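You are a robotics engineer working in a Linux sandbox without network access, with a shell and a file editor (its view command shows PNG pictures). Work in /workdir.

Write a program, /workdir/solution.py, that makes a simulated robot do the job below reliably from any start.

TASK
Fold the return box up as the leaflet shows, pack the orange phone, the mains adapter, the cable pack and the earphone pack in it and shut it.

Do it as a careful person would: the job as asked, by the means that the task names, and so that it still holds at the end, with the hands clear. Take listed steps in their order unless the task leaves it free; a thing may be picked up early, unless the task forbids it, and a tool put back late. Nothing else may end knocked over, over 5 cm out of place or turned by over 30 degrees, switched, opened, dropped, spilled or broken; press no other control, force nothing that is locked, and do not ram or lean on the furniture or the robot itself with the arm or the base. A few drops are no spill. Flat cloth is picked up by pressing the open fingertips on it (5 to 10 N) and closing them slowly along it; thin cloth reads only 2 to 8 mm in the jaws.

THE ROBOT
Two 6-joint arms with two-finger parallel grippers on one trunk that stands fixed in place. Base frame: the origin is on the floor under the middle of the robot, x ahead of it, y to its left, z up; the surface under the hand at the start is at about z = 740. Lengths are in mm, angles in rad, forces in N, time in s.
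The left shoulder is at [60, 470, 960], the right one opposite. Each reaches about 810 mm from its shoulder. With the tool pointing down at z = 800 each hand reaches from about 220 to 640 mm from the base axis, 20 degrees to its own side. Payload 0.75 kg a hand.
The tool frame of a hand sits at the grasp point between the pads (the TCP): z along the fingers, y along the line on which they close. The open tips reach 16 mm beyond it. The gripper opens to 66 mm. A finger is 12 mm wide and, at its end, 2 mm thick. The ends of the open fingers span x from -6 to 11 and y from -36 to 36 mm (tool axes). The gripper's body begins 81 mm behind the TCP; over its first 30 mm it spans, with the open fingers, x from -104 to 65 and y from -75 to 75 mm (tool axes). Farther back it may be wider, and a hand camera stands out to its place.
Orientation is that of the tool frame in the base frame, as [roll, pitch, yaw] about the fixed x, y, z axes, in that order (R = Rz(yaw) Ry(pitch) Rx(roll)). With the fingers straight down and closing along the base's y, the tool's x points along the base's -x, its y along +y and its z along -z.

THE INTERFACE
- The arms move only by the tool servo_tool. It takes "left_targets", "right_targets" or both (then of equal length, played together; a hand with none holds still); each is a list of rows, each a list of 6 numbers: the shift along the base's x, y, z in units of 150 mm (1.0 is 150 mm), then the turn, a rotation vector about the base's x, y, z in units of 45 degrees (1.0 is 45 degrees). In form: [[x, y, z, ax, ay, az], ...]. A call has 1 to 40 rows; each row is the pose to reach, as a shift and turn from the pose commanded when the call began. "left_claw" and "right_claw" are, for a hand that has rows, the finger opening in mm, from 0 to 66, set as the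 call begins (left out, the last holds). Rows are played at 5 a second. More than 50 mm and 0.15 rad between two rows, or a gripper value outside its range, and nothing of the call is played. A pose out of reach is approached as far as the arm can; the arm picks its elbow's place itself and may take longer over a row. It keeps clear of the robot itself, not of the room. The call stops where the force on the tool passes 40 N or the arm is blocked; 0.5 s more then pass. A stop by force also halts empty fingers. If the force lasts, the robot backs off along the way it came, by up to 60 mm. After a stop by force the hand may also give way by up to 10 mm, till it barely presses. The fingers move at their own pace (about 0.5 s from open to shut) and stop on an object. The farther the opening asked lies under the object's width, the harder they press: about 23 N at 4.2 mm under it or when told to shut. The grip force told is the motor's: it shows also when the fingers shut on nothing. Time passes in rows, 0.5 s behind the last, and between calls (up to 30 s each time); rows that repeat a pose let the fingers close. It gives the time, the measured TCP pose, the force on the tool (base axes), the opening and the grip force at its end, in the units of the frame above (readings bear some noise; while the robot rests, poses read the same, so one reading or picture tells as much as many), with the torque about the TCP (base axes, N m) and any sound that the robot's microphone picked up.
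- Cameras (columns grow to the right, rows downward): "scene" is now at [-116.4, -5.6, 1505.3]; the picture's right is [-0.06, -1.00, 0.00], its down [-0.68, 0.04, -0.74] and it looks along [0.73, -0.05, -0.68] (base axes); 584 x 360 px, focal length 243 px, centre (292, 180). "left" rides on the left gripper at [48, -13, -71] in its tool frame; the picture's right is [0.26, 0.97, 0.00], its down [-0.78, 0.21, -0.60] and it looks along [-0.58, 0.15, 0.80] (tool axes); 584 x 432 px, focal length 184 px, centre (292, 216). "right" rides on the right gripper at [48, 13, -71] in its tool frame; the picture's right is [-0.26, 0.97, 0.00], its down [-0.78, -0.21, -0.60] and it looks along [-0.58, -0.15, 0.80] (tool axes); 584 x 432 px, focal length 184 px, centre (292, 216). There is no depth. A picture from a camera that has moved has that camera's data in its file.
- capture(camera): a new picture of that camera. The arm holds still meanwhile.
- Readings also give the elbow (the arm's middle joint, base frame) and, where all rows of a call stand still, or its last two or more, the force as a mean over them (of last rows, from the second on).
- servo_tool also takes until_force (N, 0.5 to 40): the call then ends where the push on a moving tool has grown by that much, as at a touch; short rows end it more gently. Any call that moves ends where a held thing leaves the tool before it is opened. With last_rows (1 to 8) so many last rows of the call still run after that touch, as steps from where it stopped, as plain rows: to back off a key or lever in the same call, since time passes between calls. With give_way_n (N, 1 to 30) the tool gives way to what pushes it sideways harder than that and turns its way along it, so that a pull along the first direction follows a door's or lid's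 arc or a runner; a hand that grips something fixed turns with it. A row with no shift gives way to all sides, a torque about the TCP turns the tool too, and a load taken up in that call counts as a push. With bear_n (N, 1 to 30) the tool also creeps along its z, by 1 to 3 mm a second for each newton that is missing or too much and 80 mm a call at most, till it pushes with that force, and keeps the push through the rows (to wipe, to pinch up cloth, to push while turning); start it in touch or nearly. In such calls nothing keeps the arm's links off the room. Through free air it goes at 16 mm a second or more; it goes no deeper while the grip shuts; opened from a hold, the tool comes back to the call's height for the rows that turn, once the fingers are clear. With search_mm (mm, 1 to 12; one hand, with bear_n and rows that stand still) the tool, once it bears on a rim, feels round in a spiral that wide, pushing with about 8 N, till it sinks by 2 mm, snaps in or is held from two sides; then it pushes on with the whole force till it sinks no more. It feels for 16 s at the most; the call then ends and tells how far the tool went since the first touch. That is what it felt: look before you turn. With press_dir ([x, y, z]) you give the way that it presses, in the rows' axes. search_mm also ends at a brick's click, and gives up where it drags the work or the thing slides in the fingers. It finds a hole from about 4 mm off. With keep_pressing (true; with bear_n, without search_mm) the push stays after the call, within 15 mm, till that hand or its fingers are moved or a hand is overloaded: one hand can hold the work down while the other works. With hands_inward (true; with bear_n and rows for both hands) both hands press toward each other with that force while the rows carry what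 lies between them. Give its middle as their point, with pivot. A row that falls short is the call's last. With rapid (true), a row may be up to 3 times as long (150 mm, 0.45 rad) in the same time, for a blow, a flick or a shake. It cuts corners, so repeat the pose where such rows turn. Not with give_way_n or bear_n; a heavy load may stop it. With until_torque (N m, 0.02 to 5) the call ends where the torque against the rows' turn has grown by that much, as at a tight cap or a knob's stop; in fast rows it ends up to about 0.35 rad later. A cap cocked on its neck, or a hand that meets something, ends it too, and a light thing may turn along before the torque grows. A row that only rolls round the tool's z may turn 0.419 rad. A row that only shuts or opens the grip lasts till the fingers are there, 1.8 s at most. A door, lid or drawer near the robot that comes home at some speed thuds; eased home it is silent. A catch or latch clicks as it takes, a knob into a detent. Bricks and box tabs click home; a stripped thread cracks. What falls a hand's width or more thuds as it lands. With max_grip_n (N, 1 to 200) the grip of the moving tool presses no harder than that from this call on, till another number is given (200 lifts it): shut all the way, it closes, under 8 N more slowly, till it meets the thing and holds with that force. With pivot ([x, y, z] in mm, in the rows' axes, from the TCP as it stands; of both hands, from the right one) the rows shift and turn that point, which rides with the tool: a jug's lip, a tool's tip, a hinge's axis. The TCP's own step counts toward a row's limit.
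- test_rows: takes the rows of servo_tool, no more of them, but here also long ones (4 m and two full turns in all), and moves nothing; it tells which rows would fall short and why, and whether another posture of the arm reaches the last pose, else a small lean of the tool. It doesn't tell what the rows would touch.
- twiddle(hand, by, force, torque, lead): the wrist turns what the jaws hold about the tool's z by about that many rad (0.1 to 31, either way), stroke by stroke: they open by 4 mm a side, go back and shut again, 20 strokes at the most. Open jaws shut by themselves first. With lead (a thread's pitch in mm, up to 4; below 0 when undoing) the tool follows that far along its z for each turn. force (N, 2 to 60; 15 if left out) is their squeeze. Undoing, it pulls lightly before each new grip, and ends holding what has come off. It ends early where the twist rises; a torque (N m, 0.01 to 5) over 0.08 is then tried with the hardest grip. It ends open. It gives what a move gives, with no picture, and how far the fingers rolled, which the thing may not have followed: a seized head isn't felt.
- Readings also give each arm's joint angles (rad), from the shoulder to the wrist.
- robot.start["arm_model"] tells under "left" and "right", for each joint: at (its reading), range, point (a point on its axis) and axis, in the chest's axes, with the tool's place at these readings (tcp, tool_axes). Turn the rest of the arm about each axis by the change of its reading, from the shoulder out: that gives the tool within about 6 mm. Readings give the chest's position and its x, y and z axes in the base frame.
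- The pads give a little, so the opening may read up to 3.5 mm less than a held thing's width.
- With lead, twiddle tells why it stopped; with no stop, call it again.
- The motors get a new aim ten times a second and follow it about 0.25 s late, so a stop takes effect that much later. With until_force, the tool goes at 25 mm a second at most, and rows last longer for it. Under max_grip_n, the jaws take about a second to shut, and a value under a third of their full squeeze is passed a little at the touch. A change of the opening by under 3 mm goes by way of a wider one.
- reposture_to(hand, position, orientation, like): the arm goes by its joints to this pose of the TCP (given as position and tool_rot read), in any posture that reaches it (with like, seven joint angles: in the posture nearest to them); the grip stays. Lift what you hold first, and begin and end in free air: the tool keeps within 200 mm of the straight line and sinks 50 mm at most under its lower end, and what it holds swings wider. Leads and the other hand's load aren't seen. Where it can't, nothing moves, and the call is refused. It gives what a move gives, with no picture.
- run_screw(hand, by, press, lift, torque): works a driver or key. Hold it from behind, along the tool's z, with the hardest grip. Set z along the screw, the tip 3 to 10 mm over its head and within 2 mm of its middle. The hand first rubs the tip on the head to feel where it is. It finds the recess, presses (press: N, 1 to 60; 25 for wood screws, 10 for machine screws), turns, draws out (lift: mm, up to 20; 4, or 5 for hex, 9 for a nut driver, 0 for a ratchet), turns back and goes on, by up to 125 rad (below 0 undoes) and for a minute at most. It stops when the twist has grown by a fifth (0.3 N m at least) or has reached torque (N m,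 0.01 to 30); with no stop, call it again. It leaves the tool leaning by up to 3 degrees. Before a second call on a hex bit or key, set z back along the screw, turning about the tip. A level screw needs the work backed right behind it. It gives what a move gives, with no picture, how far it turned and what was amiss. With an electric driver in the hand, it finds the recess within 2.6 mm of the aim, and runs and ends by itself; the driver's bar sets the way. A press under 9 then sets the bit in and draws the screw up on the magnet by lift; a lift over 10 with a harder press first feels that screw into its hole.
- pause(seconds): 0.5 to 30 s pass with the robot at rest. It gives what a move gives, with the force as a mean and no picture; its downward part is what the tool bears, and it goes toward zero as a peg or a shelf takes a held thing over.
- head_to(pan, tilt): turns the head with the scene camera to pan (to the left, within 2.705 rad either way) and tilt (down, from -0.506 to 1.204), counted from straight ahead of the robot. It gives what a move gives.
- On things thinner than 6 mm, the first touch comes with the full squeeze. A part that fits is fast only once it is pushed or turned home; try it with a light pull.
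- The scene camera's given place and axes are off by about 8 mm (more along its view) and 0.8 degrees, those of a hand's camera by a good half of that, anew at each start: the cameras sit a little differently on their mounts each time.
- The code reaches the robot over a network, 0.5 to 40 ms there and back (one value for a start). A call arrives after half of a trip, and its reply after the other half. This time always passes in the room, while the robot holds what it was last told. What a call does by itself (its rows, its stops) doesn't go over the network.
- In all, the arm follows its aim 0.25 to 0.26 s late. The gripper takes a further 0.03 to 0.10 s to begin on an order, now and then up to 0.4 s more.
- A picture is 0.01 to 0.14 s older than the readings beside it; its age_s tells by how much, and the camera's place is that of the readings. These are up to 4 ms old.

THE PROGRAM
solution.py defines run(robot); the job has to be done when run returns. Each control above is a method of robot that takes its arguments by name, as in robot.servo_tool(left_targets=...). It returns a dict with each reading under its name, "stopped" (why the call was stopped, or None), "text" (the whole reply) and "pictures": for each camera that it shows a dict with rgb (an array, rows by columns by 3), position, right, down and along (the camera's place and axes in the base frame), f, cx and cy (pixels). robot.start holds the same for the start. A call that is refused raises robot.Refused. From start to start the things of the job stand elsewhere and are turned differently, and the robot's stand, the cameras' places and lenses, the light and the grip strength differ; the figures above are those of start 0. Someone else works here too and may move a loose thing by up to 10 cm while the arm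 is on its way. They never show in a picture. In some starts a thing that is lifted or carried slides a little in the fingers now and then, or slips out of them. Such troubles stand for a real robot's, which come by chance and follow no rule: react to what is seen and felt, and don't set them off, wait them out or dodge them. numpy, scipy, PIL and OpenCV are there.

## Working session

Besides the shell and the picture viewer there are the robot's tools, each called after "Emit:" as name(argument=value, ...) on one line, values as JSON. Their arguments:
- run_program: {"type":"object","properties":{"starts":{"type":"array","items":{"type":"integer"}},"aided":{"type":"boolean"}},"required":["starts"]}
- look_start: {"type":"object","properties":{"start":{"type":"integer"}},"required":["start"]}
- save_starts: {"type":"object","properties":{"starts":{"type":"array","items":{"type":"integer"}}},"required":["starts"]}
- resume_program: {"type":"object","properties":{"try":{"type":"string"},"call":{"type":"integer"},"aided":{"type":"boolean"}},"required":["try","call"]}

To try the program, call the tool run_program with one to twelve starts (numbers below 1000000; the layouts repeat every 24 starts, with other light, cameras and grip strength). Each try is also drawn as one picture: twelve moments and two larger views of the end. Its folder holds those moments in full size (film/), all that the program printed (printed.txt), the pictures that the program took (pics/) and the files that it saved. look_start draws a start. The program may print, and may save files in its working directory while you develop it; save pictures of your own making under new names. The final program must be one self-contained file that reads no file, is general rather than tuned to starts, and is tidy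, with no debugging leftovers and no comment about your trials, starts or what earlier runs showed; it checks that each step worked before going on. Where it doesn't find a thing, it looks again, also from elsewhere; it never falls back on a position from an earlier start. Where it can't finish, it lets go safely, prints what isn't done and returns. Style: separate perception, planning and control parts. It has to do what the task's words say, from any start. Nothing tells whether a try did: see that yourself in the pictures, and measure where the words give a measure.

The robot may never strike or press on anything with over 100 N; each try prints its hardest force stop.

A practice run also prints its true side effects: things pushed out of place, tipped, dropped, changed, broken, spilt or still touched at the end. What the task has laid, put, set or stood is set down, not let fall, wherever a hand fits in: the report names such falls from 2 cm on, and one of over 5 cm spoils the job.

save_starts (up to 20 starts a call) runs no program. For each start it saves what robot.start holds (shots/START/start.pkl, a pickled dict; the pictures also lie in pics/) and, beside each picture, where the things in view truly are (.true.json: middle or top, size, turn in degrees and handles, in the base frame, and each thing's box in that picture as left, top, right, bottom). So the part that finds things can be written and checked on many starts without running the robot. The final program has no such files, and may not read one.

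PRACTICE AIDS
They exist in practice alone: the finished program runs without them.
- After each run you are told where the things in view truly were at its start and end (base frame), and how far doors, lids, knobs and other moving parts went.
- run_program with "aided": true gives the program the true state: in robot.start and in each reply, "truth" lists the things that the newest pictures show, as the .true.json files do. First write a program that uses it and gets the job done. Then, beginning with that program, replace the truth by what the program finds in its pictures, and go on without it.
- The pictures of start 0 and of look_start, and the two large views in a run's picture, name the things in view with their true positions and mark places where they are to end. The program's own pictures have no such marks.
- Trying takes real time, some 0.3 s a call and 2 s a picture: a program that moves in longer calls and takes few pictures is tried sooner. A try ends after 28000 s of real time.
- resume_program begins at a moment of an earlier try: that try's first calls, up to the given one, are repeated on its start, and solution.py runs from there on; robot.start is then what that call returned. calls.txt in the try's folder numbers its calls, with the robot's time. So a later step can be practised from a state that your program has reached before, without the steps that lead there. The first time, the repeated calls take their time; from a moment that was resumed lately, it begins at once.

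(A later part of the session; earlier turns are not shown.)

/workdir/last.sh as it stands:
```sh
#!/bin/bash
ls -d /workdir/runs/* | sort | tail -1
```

Emit:
resume_program(try="037_start0", call=187, aided=true)

```text
start 0: the program ran to its end; ended at 390 s after 92 calls; force stops 4, the hardest at 40 N; side effects: rb box inner is still touched; picture: runs/041_start0/film.png
truly, at the start (base frame, mm): return box middle [408.0, 26.0, 741.0], turned 165.0 degrees; orange phone middle [404.0, 377.0, 748.0], turned 114.0 degrees; return box inside top [408.0, 24.0, 743.0], turned 165.0 degrees; mains adapter middle [635.0, 276.0, 751.0], turned 11.0 degrees; cable pack middle [383.0, -351.0, 750.0], turned -24.0 degrees; earphone pack middle [629.0, -350.0, 749.0], turned 174.0 degrees; return box right front ear middle [314.0, 154.0, 741.0], turned to -0.0 degrees (shut 90.0, open 0.0); return box right side middle [288.0, 57.0, 741.0], turned to 0.0 degrees (shut 90.0, open 0.0); return box front wall middle [433.0, 122.0, 741.0], turned to -0.0 degrees (shut 90.0, open 0.0); return box wall top middle [440.0, 149.0, 741.0], turned to -0.0 degrees (shut 90.0, open 0.0); return box inner wall middle [447.0, 175.0, 741.0], turned to -0.0 degrees (shut 90.0, open 0.0); return box lid middle [359.0, -160.0, 741.0], turned to -0.0 degrees (shut 90.0, open 0.0); return box right lid wing middle [249.0, -134.0, 741.0], turned to 0.0 degrees (shut 90.0, open 0.0); return box lid flap middle [337.0, -246.0, 741.0], turned to 0.0 degrees (shut 90.0, open 0.0); return box right back ear middle [264.0, -38.0, 741.0], turned to 0.0 degrees (shut 90.0, open 0.0); return box back wall middle [383.0, -70.0, 741.0], turned to -0.0 degrees (shut 90.0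, open 0.0)
truly, at the end (base frame, mm): return box middle [401.0, -67.0, 741.0], turned 175.0 degrees; orange phone middle [404.0, 377.0, 748.0], turned 114.0 degrees; return box inside top [401.0, -68.0, 743.0], turned 175.0 degrees; mains adapter middle [635.0, 276.0, 751.0], turned 11.0 degrees; cable pack middle [382.0, -391.0, 750.0], turned -5.0 degrees; earphone pack middle [629.0, -350.0, 749.0], turned 174.0 degrees; return box inner wall middle [410.0, 19.0, 815.0], turned to 24.4 degrees (shut 90.0, open 0.0); return box wall top middle [410.0, 28.0, 789.0], turned to 22.8 degrees (shut 90.0, open 0.0); return box front wall middle [409.0, 18.0, 764.0], turned to 64.6 degrees (shut 90.0, open 0.0); return box left front ear middle [484.0, 0.0, 772.0], turned to 82.5 degrees (shut 90.0, open 0.0); return box right front ear middle [333.0, 15.0, 771.0], turned to 82.6 degrees (shut 90.0, open 0.0); return box left back ear middle [472.0, -149.0, 771.0], turned to 81.3 degrees (shut 90.0, open 0.0); return box left side middle [505.0, -77.0, 766.0], turned to 77.8 degrees (shut 90.0, open 0.0); return box right side middle [298.0, -57.0, 766.0], turned to 78.1 degrees (shut 90.0, open 0.0); return box back wall middle [392.0, -165.0, 742.0], turned to 0.0 degrees (shut 90.0, open 0.0); return box lid middle [383.0, -258.0, 742.0], turned to -0.0 degrees (shut 90.0, open 0.0)
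truly, parts that move: return box right front ear turns from 90 (shut) to 0 (open) degrees: -0 at the start, -0 to 128.9 on the way, 82.6 at the end; return box right side turns from 90 (shut) to 0 (open) degrees: 0 at the start, 0 to 79.1 on the way, 78.1 at the end; return box front wall turns from 90 (shut) to 0 (open) degrees: -0 at the start, -0 to 98.8 on the way, 64.6 at the end; return box wall top turns from 90 (shut) to 0 (open) degrees: -0 at the start, -0.5 to 42.6 on the way, 22.8 at the end; return box inner wall turns from 90 (shut) to 0 (open) degrees: -0 at the start, -0 to 45.5 on the way, 24.4 at the end; return box lid turns from 90 (shut) to 0 (open) degrees: -0 at the start, -0 to -0 on the way, -0 at the end; return box right lid wing turns from 90 (shut) to 0 (open) degrees: 0 at the start, 0 to 0 on the way, 0 at the end; return box lid flap turns from 90 (shut) to 0 (open) degrees: 0 at the start, 0 to 0 on the way, 0 at the end
```

```bash
cd /workdir && cat $(./last.sh)/out.txt
```

```text
shut ['left'] l[ -3 -176 -2]F[ 16 -22 21]w48g7 r[-2 29 1]F[ 4 2 24]w30g0    [385 0 179] NS75 NFE71 NBE79 FS71 FFE75 FBE82
   1/-0/-0@-2,-175,0w47g8 3/1/1@-2,-175,5w47g8 3/5/5@-2,-174,13w47g8 1/13/12@-2,-171,21w47g8 0/-0/2@3,-135,36w26g0 0/-0/2@2,-117,45w0g8
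waited l[ 2 -116 45]F[-2 0 -4]w0g7 r[-1 29 1]F[ 2 7 23]w30g0    [386 -1 178] IW2
let go False l[ -2 -182 38]F[-9 9 -6]w66g0 r[-1 29 1]F[ 1 7 21]w30g0    [386 -1 178]
shut ['left'] l[ -2 -176 -2]F[ 19 -24 23]w45g8 r[-2 29 1]F[ 0 6 21]w30g0    [386 -1 178]
   0/1/3@-1,-175,1w41g7 0/5/7@-1,-175,8w39g8 -0/10/13@-1,-172,17w38g8 -0/15/18@-2,-168,25w38g7 10/19/31@-0,-147,36w28g2 16/24/34@1,-133,41w7g3
waited l[ 1 -129 43]F[-3 -4 1]w3g9 r[-1 29 1]F[-2 6 22]w30g0    [386 -1 178] FW19 WT26 IW35
let go True l[ 2 -187 37]F[-9 8 -4]w66g0 r[-1 29 1]F[-1 6 22]w30g0    [386 -1 178] FW6 WT10 IW16
top l[ -8 -46 75]F[ 0 -2 3]w65g0 r[-2 29 1]F[2 5 4]w31g2 stopped in row 29 (left hand): the force   [389 -6 177] FW93 WT20 IW28 NS73 NFE100 FS72 FFE101
back l[ 5 -99 100]F[-10 11 -3]w63g0 r[-2 29 2]F[-4 -4 7]w29g0    [392 -13 177] FW49 WT10 IW16 NFE73 FFE75
== lift_front call 247 clock 359.1 out [392 -13 177.4] FW49 WT10 IW16 NS73 NFE73 NBE79 FS73 FFE75 FBE81
   50/12/18@-1,-121,76w56g0 54/11/18@0,-115,79w56g0 60/12/18@0,-105,82w56g0 64/12/18@0,-98,84w56g0 70/12/19@1,-87,85w56g0 76/13/18@0,-80,84w56g0 81/13/19@1,-72,83w56g0 87/13/19@1,-65,79w56g0 90/15/21@1,-58,77w56g0 93/17/24@1,-52,75w56g0 95/22/29@1,-46,70w56g0 96/26/34@1,-42,65w55g0 98/29/35@1,-40,63w55g0 98/31/35@1,-38,62w54g0 98/33/35@1,-38,60w52g0 99/34/35@1,-36,59w48g0 98/34/37@0,-37,59w45g2 97/35/38@-5,-42,59w39g0 96/34/36@-7,-45,60w33g0 96/35/37@-9,-45,59w29g0 95/36/39@-9,-45,59w26g0 95/36/39@-9,-45,58w22g0 95/37/41@-9,-45,57w19g1 93/39/44@-9,-47,57w13g2
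down l[ -9 -47 57]F[-7 12 13]w13g2 r[-5 44 2]F[-3 0 8]w30g0    [404 -27 175] FW93 WT39 IW44 NS78 NFE114 FS78 FFE115
pinched l[ -9 -53 57]F[-10 15 16]w0g12 r[-4 44 2]F[-4 -3 6]w30g0    [404 -27 175] FW86 WT43 IW46 NFE105 FFE106
open l[-10 -41 59]F[ 4 -7 2]w29g0 r[-4 44 2]F[-3 -2 7]w30g0  OOR  [404 -27 175] FW93 WT38 IW40 NFE108
== roll_front call 279 clock 390.2 out [401 -67 174.7] FW65 WT23 IW24 NS78 NFE83 NBE79 FS78 FFE82 FBE81
```

```bash
cd /workdir && ls && cat from.txt && wc -l src/*.py && cat src/blank.py && cat src/plan.py
```

```text
boxposes.pkl
cal.pkl
cal1.py
cal2.py
dry.py
from.txt
ident.py
ident2.py
ident3.py
ident4.py
last.sh
lg.py
pics
runs
shots
show.py
solution.py
src
start0
v
037 fold_ears
   73 src/blank.py
   23 src/clash.py
  212 src/ctl.py
   32 src/dev.py
   40 src/devjob.py
   27 src/exp1.py
   95 src/hands.py
  143 src/job.py
  105 src/kin.py
   53 src/model0.py
  135 src/plan.py
   22 src/plot.py
   24 src/rec.py
  984 total
from kin import *

TABLE_Z = 740.0
HALF_CARD = 1.5
CREASE_RATE = 1.85      # N mm for each rad and each mm of crease
CREASE_KEEPS = 0.6      # the part of a held fold that stays
CREASE_PLAY = 15.0      # degrees that a crease bends without taking a set
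EX, EY = np.eye(3)[:2]
SIDES = {"near": 1, "far": -1}


class Panel:
    """One panel of the blank, in the flat blank's frame: x to the near side, y to the lid."""

    def __init__(self, parent, hinge, outward, outline):
        self.parent = parent
        self.hinge = np.array([*hinge, 0.0])
        self.outward = np.array([*outward, 0.0])
        self.axis = np.cross(self.outward, UP)
        self.outline = np.array(outline, float)
        corners = np.c_[self.outline, np.zeros(len(outline))] - self.hinge
        self.length = float((corners @ self.outward).max())
        self.width = float(np.ptp(corners @ self.axis))


def both_halves(half):
    return half + [(-x, y) for x, y in reversed(half)]


def cut_blank():
    panels = {
        "base": Panel(None, (0, 0), (0, 1), both_halves([(99, -74), (99, 74)])),
        "front wall": Panel("base", (0, -74), (0, -1), both_halves([(100.5, -123), (100.5, -74)])),
        "wall top": Panel("front wall", (0, -123), (0, -1), both_halves([(96.5, -130), (96.5, -123)])),
        "inner wall": Panel("wall top", (0, -130), (0, -1), both_halves([(94, -176.3), (96.5, -130)])),
        "back wall": Panel("base", (0, 74), (0, 1), both_halves([(99, 74), (99, 123)])),
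        "lid": Panel("back wall", (0, 123), (0, 1), both_halves([(94.5, 123), (94.5, 261)])),
        "flap": Panel("lid", (0, 261), (0, 1), both_halves([(89.5, 261), (78.5, 301)])),
    }
    parts = {
        "side": ("base", (99, 0), (1, 0), [(99, -70.75), (148.6, -70.75), (148.6, 70.75), (99, 70.75)]),
        "front ear": ("side", (124, -70.75), (0, -1),
                      [(102.3, -129.7), (136.5, -129.7), (147, -109), (147, -70.75), (102.3, -70.75)]),
        "back ear": ("side", (124, 70.75), (0, 1),
                     [(102.3, 70.75), (147, 70.75), (147, 107.5), (136.5, 126.7), (102.3, 126.7)]),
        "wing": ("lid", (94.5, 192), (1, 0), [(94.5, 129.5), (103, 132), (111, 137.5), (118, 145), (124, 153.5),
                                              (136, 174), (136, 238.5), (94.5, 254)]),
    }
    for side, sign in SIDES.items():
        for name, (parent, hinge, outward, outline) in parts.items():
            flip = np.array([sign, 1])
            parent = f"{side} side" if parent == "side" else parent
            panels[f"{side} {name}"] = Panel(parent, flip * hinge, flip * outward, (flip * np.array(outline))[::sign])
    return panels


PANELS = cut_blank()


def folded(angles):
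    """For each panel, the frame that takes its flat points to where the angles (degrees) put them."""
    frames = {"base": np.eye(4)}
    for name, panel in PANELS.items():
        if panel.parent:
            turn = panel.axis * np.radians(angles.get(name, 0.0))
            frames[name] = frames[panel.parent] @ turn_about(panel.hinge, turn)
    return frames


def crease_torque(name, angle, rest):
    """N mm that it takes to bring a crease to this angle."""
    bend = np.clip(angle - rest, 0, max(CREASE_PLAY, 0.45 * angle))
    return CREASE_RATE * PANELS[name].width * np.radians(bend)
from blank import *

SHOULDERS = {"left": np.array([60.0, 470.0, 960.0]), "right": np.array([60.0, -470.0, 960.0])}
TIP_Z, TIP_X, TIP_HALF_WIDTH = 16.0, 4.0, 5.0
PAD_SPLAY = 4.5
WIDE = 66.0
RAMP = 7.0


class Stance:
    """A fingertip's place, the hand's lean and its push, all in the blank's frame.

    lean gives the degrees by which the hand leans toward x and toward y; the fingers close at right
    angles to across. With finger, tip is the pad's end of the finger that lies in that direction.
    """

    def __init__(self, tip, lean, across, finger=None, opening=0.0, push=(0, 0, 0), lowest=False):
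        self.tip, self.lean, self.across = np.array(tip, float), np.array(lean, float), np.array(across, float)
        self.finger, self.opening, self.push, self.lowest = finger, opening, np.array(push, float), lowest

    def but(self, shift=(0, 0, 0), **changes):
        other = Stance(**{**vars(self), **changes})
        other.tip = other.tip + shift
        return other

    def pose(self, place, hand):
        """The tool's pose in the base frame, with the blank's frame at place, and the tip in tool axes."""
        axes, tip = place[:3, :3], apply(place, self.tip)
        z = -unit(axes @ np.r_[np.tan(np.radians(self.lean)), 1.0])
        y = unit(np.cross(z, axes @ self.across))
        if (axes @ self.across)[:2] @ (SHOULDERS[hand] - tip)[:2] < 0:
            y = -y
        x = np.cross(y, z)
        point = np.array([TIP_X, 0.0, TIP_Z])
        if self.lowest:
            point[0] -= TIP_HALF_WIDTH * np.sign(x[2])
        if self.finger is not None:
            point[1] = self.opening / 2 * np.sign(y @ axes @ self.finger)
        tool = np.c_[x, y, z]
        return frame(tool, tip - tool @ point), point


def lean_of(outward, ramp, along):
    """Lean of a hand that tips outward by ramp and, about its closing line, by the vector along."""
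    return outward[:2] * ramp + np.degrees(np.arctan(np.tan(np.radians(along)) / np.cos(np.radians(ramp))))


def hold_stance(x, y, lean, press=0.0):
    """Both open fingertips on a flat panel."""
    return Stance((x, y, HALF_CARD), lean, EY, opening=WIDE, push=-press * UP, lowest=True)


def blend(keys, step):
    """Crease angles that lead through the given sets of angles in steps of about so many degrees."""
    keys = [np.array(k, float) for k in keys]
    rows = [keys[0]]
    for first, last in zip(keys, keys[1:]):
        count = int(np.abs(last - first).sum() / step) + 1
        rows += [first + (last - first) * (k + 1) / count for k in range(count)]
    return rows


class Edge:
    """The free edge at the end of a run of panels whose parent lies flat, worked with the outer finger's pad."""

    def __init__(self, names, shift, along, opening=WIDE):
        self.names, self.along, self.opening = list(names), np.array(along, float), opening
        self.panel = PANELS[self.names[-1]]
        self.outward = self.panel.outward
        self.end = self.panel.hinge + shift + self.panel.length * self.outward - HALF_CARD * UP

    def radial(self, angle):
        return np.cos(np.radians(angle)) * self.outward + np.sin(np.radians(angle)) * UP

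    def corner(self, angles):
        """The edge's outer corner."""
        return apply(folded(dict(zip(self.names, angles)))[self.names[-1]], self.end)

    def stance(self, angles, margin=0.0, gap=0.0, push=(0, 0, 0), ramp=RAMP, opening=WIDE):
        """The pad lies gap outside the edge, with its tip margin past it."""
        tip = self.corner(angles) + gap * self.outward - margin * self.radial(max(sum(angles), 90 - ramp - PAD_SPLAY))
        tip[2] = max(tip[2], -HALF_CARD)
        return Stance(tip, lean_of(self.outward, ramp, self.along), self.panel.axis, self.outward, opening, push, True)

    def prise(self, rest, top, squeeze, opening):
        """Raise the edge by the pad's hold on it."""
        return [self.stance(a, 0, 0, -self.outward * squeeze, RAMP, opening)
                for a in blend([rest, top], 2.0)[1:]]

    def bending_force(self, angles, rest, margin):
        """The push at the edge that bends the crease which gives way first."""
        lengths = np.cumsum([PANELS[n].length for n in self.names][::-1])[::-1] - margin
        forces = [crease_torque(n, a, r) / length for n, a, r, length in zip(self.names, angles, rest, lengths)]
        return forces[0] if angles[0] < 85 else forces[-1]

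    def sweep(self, keys, ramp=RAMP):
        """Push an edge that stands off the table on through the given sets of angles."""
        margin, stances = min(10.0, self.corner(keys[0])[2] + HALF_CARD), []
        for angles in blend(keys, 6.0):
            slope = sum(angles)
            push = self.radial(slope + 90) * self.bending_force(angles, keys[0], margin * (slope > 85))
            push -= self.radial(slope) * np.interp(slope, [35, 70], [4.0, 0.0])
            lean = np.interp(slope, [30, 90], [RAMP, ramp])
            stances.append(self.stance(angles, margin, 0, push, lean, self.opening if slope > 45 else WIDE))
        return stances


def ear_swing(name, side_angle, top, height=22.0, radius=46.0, lean=20.0):
    """Shut fingers swing an ear in about its upright crease."""
    panel = PANELS[name]
    sign, end = np.sign(panel.hinge[:2])
    spot = np.array([sign * (99 + height), panel.hinge[1], 0.0]) + panel.outward * radius
    rows = []
    for angle in np.r_[np.arange(-14, top - 3, 9.0), top]:
        place = folded({panel.parent: side_angle, name: angle})[name]
        rows.append(Stance(apply(place, spot) - place[:3, 2] * np.interp(angle, [0, 90], [14, 7]), (0, end * lean), EY))
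    return rows


FRONT = ["front wall", "wall top", "inner wall"]


def roll_over(rest, radius=33.0):
    """The inner fingertip rolls the inner wall over and down while the outer finger comes to back the front wall."""
    spot, stances = np.array([0.0, -130 - radius, -HALF_CARD]), []
    for angles in blend([rest, (91, 42, 42), (91, 88, 88)], 9.0):
        slope = sum(angles)
        place = folded(dict(zip(FRONT, angles)))["inner wall"]
        tip = apply(place, spot) - EY * np.interp(slope, [150, 210], [2.0, 0.0])
        backing = tip[1] + 75.5 + np.interp(slope, [190, 225], [14.0, 0.0])
        opening = 56.0 if slope < 190 else min(56.0, backing)
        push = place[:3, 2] * np.interp(slope, [sum(rest), 180, 230, 260], [0.0, 5.0, 6.0, 2.0])
        push[1] = max(push[1], 0.0)
        stances.append(Stance(tip, (0, -np.interp(slope, [130, 220], [15.0, 0.0])), EX, EY, opening, push))
    return stances
```

```bash
cd /workdir && cat src/job.py && cat src/hands.py && cat src/devjob.py
```

```text
from devjob import *
from types import SimpleNamespace

HOME = np.array([405.0, 0.0])


SHOWN = {}
def changed(b):
    """Only what moved since the last line."""
    out = [f"[{b.place[0,3]:.0f} {b.place[1,3]:.0f} {b.yaw:.0f}]"] + ([f"t{b.tilt} z{b.z:.0f}"] if b.tilt else [])
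    for n, v in b.angles.items():
        if abs(v - SHOWN.get(n, 0)) > 1.5: SHOWN[n] = v; out.append(f"{abbr(n)}{v:.0f}")
    return ' '.join(out)

class Job:
    def __init__(self, robot):
        self.robot = robot
        self.arms = Arms(robot)
        self.box = TrueBox()
        self.box.update(robot.start)
        self.hands = Hands(self.arms, self.box)
        for h in HANDS:
            self.arms[h].offsets = OFF0[h]
            self.arms[h].goal = self.arms[h].pose()
        self.front, self.back = HANDS if self.box.place[1, 1] < 0 else HANDS[::-1]

    def look(self, *cameras):
        if 'dry' in os.getcwd(): return
        for c in cameras:
            self.box.update(self.robot.capture(camera=c))
        if not cameras:
            self.box.update(self.arms.reply)

    def rep(self, tag):
        import copy
        b = copy.deepcopy(self.box); b.update(self.arms.reply); r = self.arms.reply
        say(tag, *[f"{h[0]}{Hands.tip(SimpleNamespace(arms=self.arms,box=b,level=self.hands.level),h).round().astype(int)}F{(b.place[:3,:3].T @ self.arms[h].force).round().astype(int)}w{self.arms[h].opening:.0f}g{r[h+'_finger_force']:.0f}".replace('  ',' ').replace('  ',' ') for h in HANDS],
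            (r['stopped'] or '')[:40], 'OOR' * ('out of reach' in r['text']), r.get('sound') or r.get('sounds') or '', changed(b))

    def centre_blank(self):
        for attempt in range(3):
            if np.linalg.norm(self.box.place[:2, 3] - HOME) < 8 and abs(self.box.yaw - 180) < 3: break
            self.drag(25 if attempt else 85)
        self.look('scene')

    def drag(self, height):
        hands, box = self.hands, self.box
        holds = {self.front: hold_stance(0, -90, (0, -15), 8), self.back: hold_stance(0, 160, (0, 15), 8)}
        hands.land(holds, height); self.rep('landed')
        hands.play({h: [s.but(push=s.push / 2), s] for h, s in holds.items()})
        start = box.place
        turn = -np.arctan2(-start[1, 0], -start[0, 0])
        shift = np.r_[HOME - start[:2, 3], 0]
        count = int(max(np.linalg.norm(shift) + 200 * abs(turn), 1) / 6) + 1
        places = [frame(rot(UP * turn * k / count) @ start[:3, :3], start[:3, 3] + shift * k / count) for k in range(1, count + 1)]
        paths, push = {}, {}
        for h, s in holds.items():
            paths[h] = [displaced(s.pose(p, h)[0], np.r_[hands.level[h] * UP, 0, 0, 0]) for p in places]
            way = unit(paths[h][-1][:3, 3] - paths[h][0][:3, 3])
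            push[h] = s.push + way * 7
        self.arms.follow(paths, push=push); self.rep('dragged')
        for h in HANDS: self.arms[h].settle()
        hands.rise(HANDS, 25); self.look(); self.rep('up')

    def steps(self, hand, rows, n, names, **kw):
        out = []
        for k in range(0, len(rows), n):
            self.hands.play({hand: rows[k:k + n]}, rest=0, **kw); self.look()
            t = self.hands.tip(hand)
            out.append('/'.join(f"{self.box.angles[x]:.0f}" for x in names) + f"@{t[0]:.0f},{t[1]:.0f},{t[2]:.0f}w{self.arms[hand].opening:.0f}g{self.arms[hand].grip:.0f}")
        say('  ', *out)

    def prise(self, hand, edge, top, grip, height=85):
        hands, arm, rest = self.hands, self.arms[hand], [self.box.angles[n] for n in edge.names]
        flat = np.zeros(len(top))
        landed = hands.land({hand: edge.stance(flat, gap=5.0)}, height, depth=14)
        hands.nudge(hand, [-edge.outward * min(k, 8) for k in range(2, 18, 2)], 0, max_grip_n=grip)
        hands.nudge(hand, [-2 * UP, -4 * UP]); self.rep(f'shut {landed}')
        shift = (hands.tip(hand) - edge.corner(flat)) * [1, 1, 0]
        if 'dry' in os.getcwd(): shift, arm.opening = 0 * shift, 36
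        rows = [s.but(shift) for s in edge.prise(flat, top, grip, arm.opening)]
        hands.stance[hand] = rows[0]
        self.steps(hand, rows, 4, edge.names)
        hands.nudge(hand, [np.zeros(3)] * 10); self.rep('waited')
        good = arm.grip > 1.5 and arm.opening > 1.5
        hands.nudge(hand, [np.zeros(3)] * 2, WIDE, max_grip_n=200); hands.stance[hand] = rows[-1].but(opening=WIDE)
        hands.go({hand: edge.stance(np.array(top) * 0.6, gap=14).but(15 * UP)}, 10); self.look(); self.rep(f'let go {good}')
        if 'dry' in os.getcwd(): self.box.angles.update(zip(edge.names, np.array(top) * .5))

    def sweep(self, hand, edge, keys, ramp=RAMP, hold=22):
        hands, rest = self.hands, [self.box.angles[n] for n in edge.names]
        rows = edge.sweep([rest] + keys, ramp)
        hands.travel({hand: edge.stance(rest, 10, 8)}, 20, 6)
        hands.play({hand: [rows[0].but(edge.outward * 3, push=-2 * UP)] + rows}, rest=hold); self.rep('top')
        back = int(0.45 * len(rows) * sum(keys[-1]) / (sum(keys[-1]) - sum(rest))) + 2
        hands.play({hand: [s.but(push=(0, 0, 0), opening=rows[-1].opening) for s in rows[::-1]][1:back]}, touch=[hand]); self.look(); self.rep('back')
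        if 'dry' in os.getcwd(): self.box.angles.update(zip(edge.names, np.array(keys[-1]) * .6))

    def fold(self, hand, edge, lift, keys, ramp=RAMP, grip=10):
        for attempt in range(5):
            if edge.corner([self.box.angles[n] for n in edge.names])[2] > 6: break
            if attempt == 4: raise RuntimeError('prise')
            self.prise(hand, edge, lift, grip, 25 if attempt else 85)
        self.sweep(hand, edge, keys, ramp)

    def fold_sides(self):
        hands = self.hands
        hands.hold(self.back, hold_stance(-45, 22, (0, 38), 18))
        self.fold(self.front, Edge(["near side"], 8 * EY, (0, -25)), [34], [[127]])
        hands.rise(HANDS, 70); self.look()
        hands.travel({self.back: hold_stance(-110, 60, (0, 44)).but(85 * UP)})
        hands.hold(self.front, hold_stance(40, 15, (0, -35), 18))
        self.fold(self.back, Edge(["far side"], 45 * EY, (0, 36)), [34], [[127]])
        hands.rise(HANDS, 70); self.look('scene')

    def fold_ears(self):
        hands = self.hands
        for end, hand, holder, sign, top in (("front", self.front, self.back, -1, 132), ("back", self.back, self.front, 1, 146)):
            hands.travel({hand: Stance((60, sign * 120, 90), (0, sign * 25), EY)})
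            hands.hold(holder, hold_stance(0, -sign * 8, (0, -sign * 28), 16)); self.look()
            for side in SIDES:
                name = f"{side} {end} ear"
                rows = ear_swing(name, self.box.angles[f"{side} side"] + 4, top)
                hands.travel({hand: rows[0]})
                hands.play({hand: rows}, rest=15, touch=[hand]); self.rep('top')
                hands.play({hand: rows[-2:-9:-1]}, touch=[hand]); self.look()
            hands.rise(HANDS, 80); self.look('scene')

    def lift_front(self):
        hands = self.hands
        hands.travel({self.front: Stance((0, -170, 90), (0, 0), EX)})
        hands.hold(self.back, hold_stance(0, 30, (0, 40)).but(opening=30)); self.look()
        self.fold(self.front, Edge(FRONT, 0 * EY, (8, 0)), [0, 25, 22], [[88, 25, 25], [92, 52, 52]], 25, 9)

    def roll_front(self):
        hands, hand = self.hands, self.front
        hands.rise([hand], 110); self.look()
        rows = roll_over([self.box.angles[n] for n in FRONT])
        hands.travel({hand: rows[0].but(-10 * EY + 4 * UP, push=(0, 0, 0))}, 110)
        self.steps(hand, rows, 1, FRONT, touch=[hand]); self.rep('down')
        hands.nudge(hand, [np.zeros(3)] * 5, 0, max_grip_n=15); self.rep('pinched')
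        hands.nudge(hand, [np.zeros(3)] * 2, 30, max_grip_n=200); self.rep('open'); hands.stance[hand] = rows[-1].but(opening=30)
        hands.rise(HANDS, 90); self.look('scene', hand)
from ctl import *
from plan import *


class Hands:
    """Plays stances, given in the blank's frame, on the two arms."""

    def __init__(self, arms, box):
        self.arms, self.box = arms, box
        self.level = {hand: 0.0 for hand in HANDS}
        self.stance = {}
        self.holder, self.press = None, np.zeros(3)

    def pose(self, hand, stance):
        pose, self.arms[hand].contact = stance.pose(self.box.place, hand)
        pose[2, 3] += self.level[hand]
        return pose

    def tip(self, hand):
        """Where the working fingertip is, in the blank's frame."""
        arm = self.arms[hand]
        point = np.array([arm.contact[0], np.sign(arm.contact[1]) * arm.opening / 2, arm.contact[2]])
        return apply(inverse(self.box.place) @ arm.pose(), point) - self.level[hand] * UP

    def nudge(self, hand, shifts, claw=None, **options):
        return self.arms.nudge(hand, np.array(shifts, float) @ self.box.place[:3, :3].T, claw, **options)

    def play(self, stances, rest=1, touch=(), **options):
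        """One row for each stance. A hand that holds the blank leans against the other's push."""
        stances = dict(stances)
        if self.holder and self.holder not in stances:
            (rows,), hold = stances.values(), self.stance[self.holder]
            stances[self.holder] = [hold.but(push=self.press - 0.7 * s.push * [1, 1, 0]) for s in rows]
        count = max(len(row) for row in stances.values())
        stances = {h: row + row[-1:] * (count - len(row)) for h, row in stances.items()}
        cuts = [i for i in range(1, count) if any(row[i].opening != row[i - 1].opening for row in stances.values())]
        for first, end in zip([0] + cuts, cuts + [count]):
            part = {h: row[first:end] for h, row in stances.items()}
            paths = {h: [self.pose(h, s) for s in row] for h, row in part.items()}
            push = {h: [self.box.place[:3, :3] @ s.push for s in row] for h, row in part.items()}
            if self.holder in paths:
                paths[self.holder] = []
            claws = {h: row[0].opening for h, row in part.items() if row[0].opening != self.stance[h].opening}
            self.stance.update({h: row[-1] for h, row in part.items()})
            stopped = self.arms.follow(paths, claws, push, touch, rest if end == count else 0, **options)
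            if stopped:
                return stopped
        return None

    def go(self, stances, speed=30.0, **options):
        self.stance.update(stances)
        return self.arms.go({h: self.pose(h, s) for h, s in stances.items()}, speed, **options)

    def lifted(self, hand, height):
        """The hand's goal raised so that its lowest fingertip is at least that far over the table."""
        arm = self.arms[hand]
        if hand == self.holder:
            self.holder = None
            arm.settle()
        tips = apply(arm.goal, [[TIP_X, y, TIP_Z] for y in (-WIDE / 2, WIDE / 2)])
        return displaced(arm.goal, np.r_[max(0.0, TABLE_Z + height - tips[:, 2].min()) * UP, 0, 0, 0])

    def rise(self, hands, height):
        self.arms.go({h: self.lifted(h, height) for h in hands}, 20.0)

    def travel(self, stances, height=85.0, speed=12.0):
        """Up, across and down again to the stances, without their push."""
        paths = {}
        for hand, stance in stances.items():
            over = self.pose(hand, stance.but(max(0.0, height - stance.tip[2]) * UP))
            up = self.lifted(hand, height)
            paths[hand] = line(self.arms[hand].goal, up, 20.0) + line(up, over)
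        self.arms.follow(paths, claws={h: s.opening for h, s in stances.items()})
        return self.go(stances, speed)

    def land(self, stances, height=85.0, depth=16.0):
        """Bring the fingertips down on what lies at the stances; tell which hands felt it."""
        self.travel({h: s.but(22 * UP) for h, s in stances.items()}, height)
        self.go({h: s.but(7 * UP) for h, s in stances.items()}, 6.0)
        landed = self.arms.touch_down(list(stances), depth)
        for hand in landed:
            self.level[hand] += self.arms[hand].pose()[2, 3] - self.pose(hand, stances[hand])[2, 3]
        return landed

    def hold(self, hand, stance, height=85.0, press=23.0):
        """Press the blank down with one hand; the push stays till that hand is moved."""
        self.land({hand: stance}, height)
        arm, push = self.arms[hand], 0.8 * press
        for _ in range(4):
            self.arms.follow({hand: []}, push={hand: -push * UP}, rest=2)
            lack = press - arm.force[2]
            if abs(lack) < 2.5:
                break
            push = min(push + 1.2 * lack, 2 * press)
        self.holder, self.press, self.stance[hand] = hand, arm.push, stance
from dev import *
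from hands import *
import os,glob,time
NAMES={'front wall':'front wall','wall top':'wall top','inner wall':'inner wall','back wall':'back wall','lid':'lid','lid flap':'flap'}
for a,b in (('side','side'),('front ear','front ear'),('back ear','back ear'),('lid wing','wing')):
    NAMES['right '+a]='near '+b; NAMES['left '+a]='far '+b
def abbr(n): return ''.join(w[0] for w in n.split()).upper() if ' ' in n else n
class TrueBox:
    def __init__(s): s.angles={n:0. for n in PANELS if n!='base'}; s.place=None; s.items={}; s.seen=[]
    def update(s,r):
        T=truth(r); b=T.get('return box')
        for n,t in T.items():
            if 'size' in t and 'centre' in t and n!='return box': s.items[n]=t
        if not b: return
        flip=abs(b['yaw'])<90
        def nm(n):
            n=NAMES[n]
            return n.replace('near','@').replace('far','near').replace('@','far') if flip else n
        parts={nm(n[11:]):t for n,t in T.items() if 'now' in t and n[11:] in NAMES}; s.seen=list(parts)
        for n,t in parts.items(): s.angles[n]=t['now']
        F=folded(s.angles); yaw=np.radians(b['yaw']); M=np.diag([-1. if flip else 1,1,1])
        P=[np.zeros(3)]+[apply(F[PANELS[n].parent],PANELS[n].hinge) for n in parts if PANELS[n].parent in list(parts)+['base'] and 'ear' not in n and 'wing' not in n]
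        Q=[b['centre']]+[t['pivot'] for n,t in parts.items() if PANELS[n].parent in list(parts)+['base'] and 'ear' not in n and 'wing' not in n]
        P=(np.array(P)@M)[:,:2]; Q=np.array(Q)[:,:2]; p,q=P-P.mean(0),Q-Q.mean(0)
        yaw=np.arctan2((p[:,0]*q[:,1]-p[:,1]*q[:,0]).sum()+3000*np.sin(yaw),(p*q).sum()+3000*np.cos(yaw)); R=rot([0,0,yaw])
        s.place=frame(R@M,[*(Q.mean(0)-R[:2,:2]@P.mean(0)),741.5]); s.yaw=np.degrees(yaw)%360; s.tilt=b['tilt']; s.z=b['centre'][2]
    def __str__(s): return f"[{s.place[0,3]:.0f} {s.place[1,3]:.0f} {s.yaw:.1f}"+(f" t{s.tilt} z{s.z:.0f}" if s.tilt else '')+"] "+' '.join(f'{abbr(n)}{v:.0f}'+('' if n in s.seen else '?') for n,v in s.angles.items() if abs(v)>.6)
def staged(Job,stages):
    def run(robot):
        rec=Rec(robot); first=0; base=0
        if os.path.exists('/workdir/from.txt'):
            r,name=open('/workdir/from.txt').read().split()
            job,base=pickle.load(open(glob.glob('/workdir/runs/'+r+'*')[0]+f'/{name}.snap','rb')); job.__class__=Job; job.robot=job.arms.robot=rec; job.hands.__dict__={**Hands(job.arms,job.box).__dict__,**job.hands.__dict__}; first=stages.index(name)+1
        else: job=Job(rec)
        try:
            for name in stages[first:]:
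                getattr(job,name)(); say('==',name,'call',base+rec.n,'clock',job.arms.reply['clock'],'out',job.box)
                job.robot=job.arms.robot=None; pickle.dump((job,base+rec.n),open(f'{name}.snap','wb')); job.robot=job.arms.robot=rec
        finally: rec.save()
    return run
```

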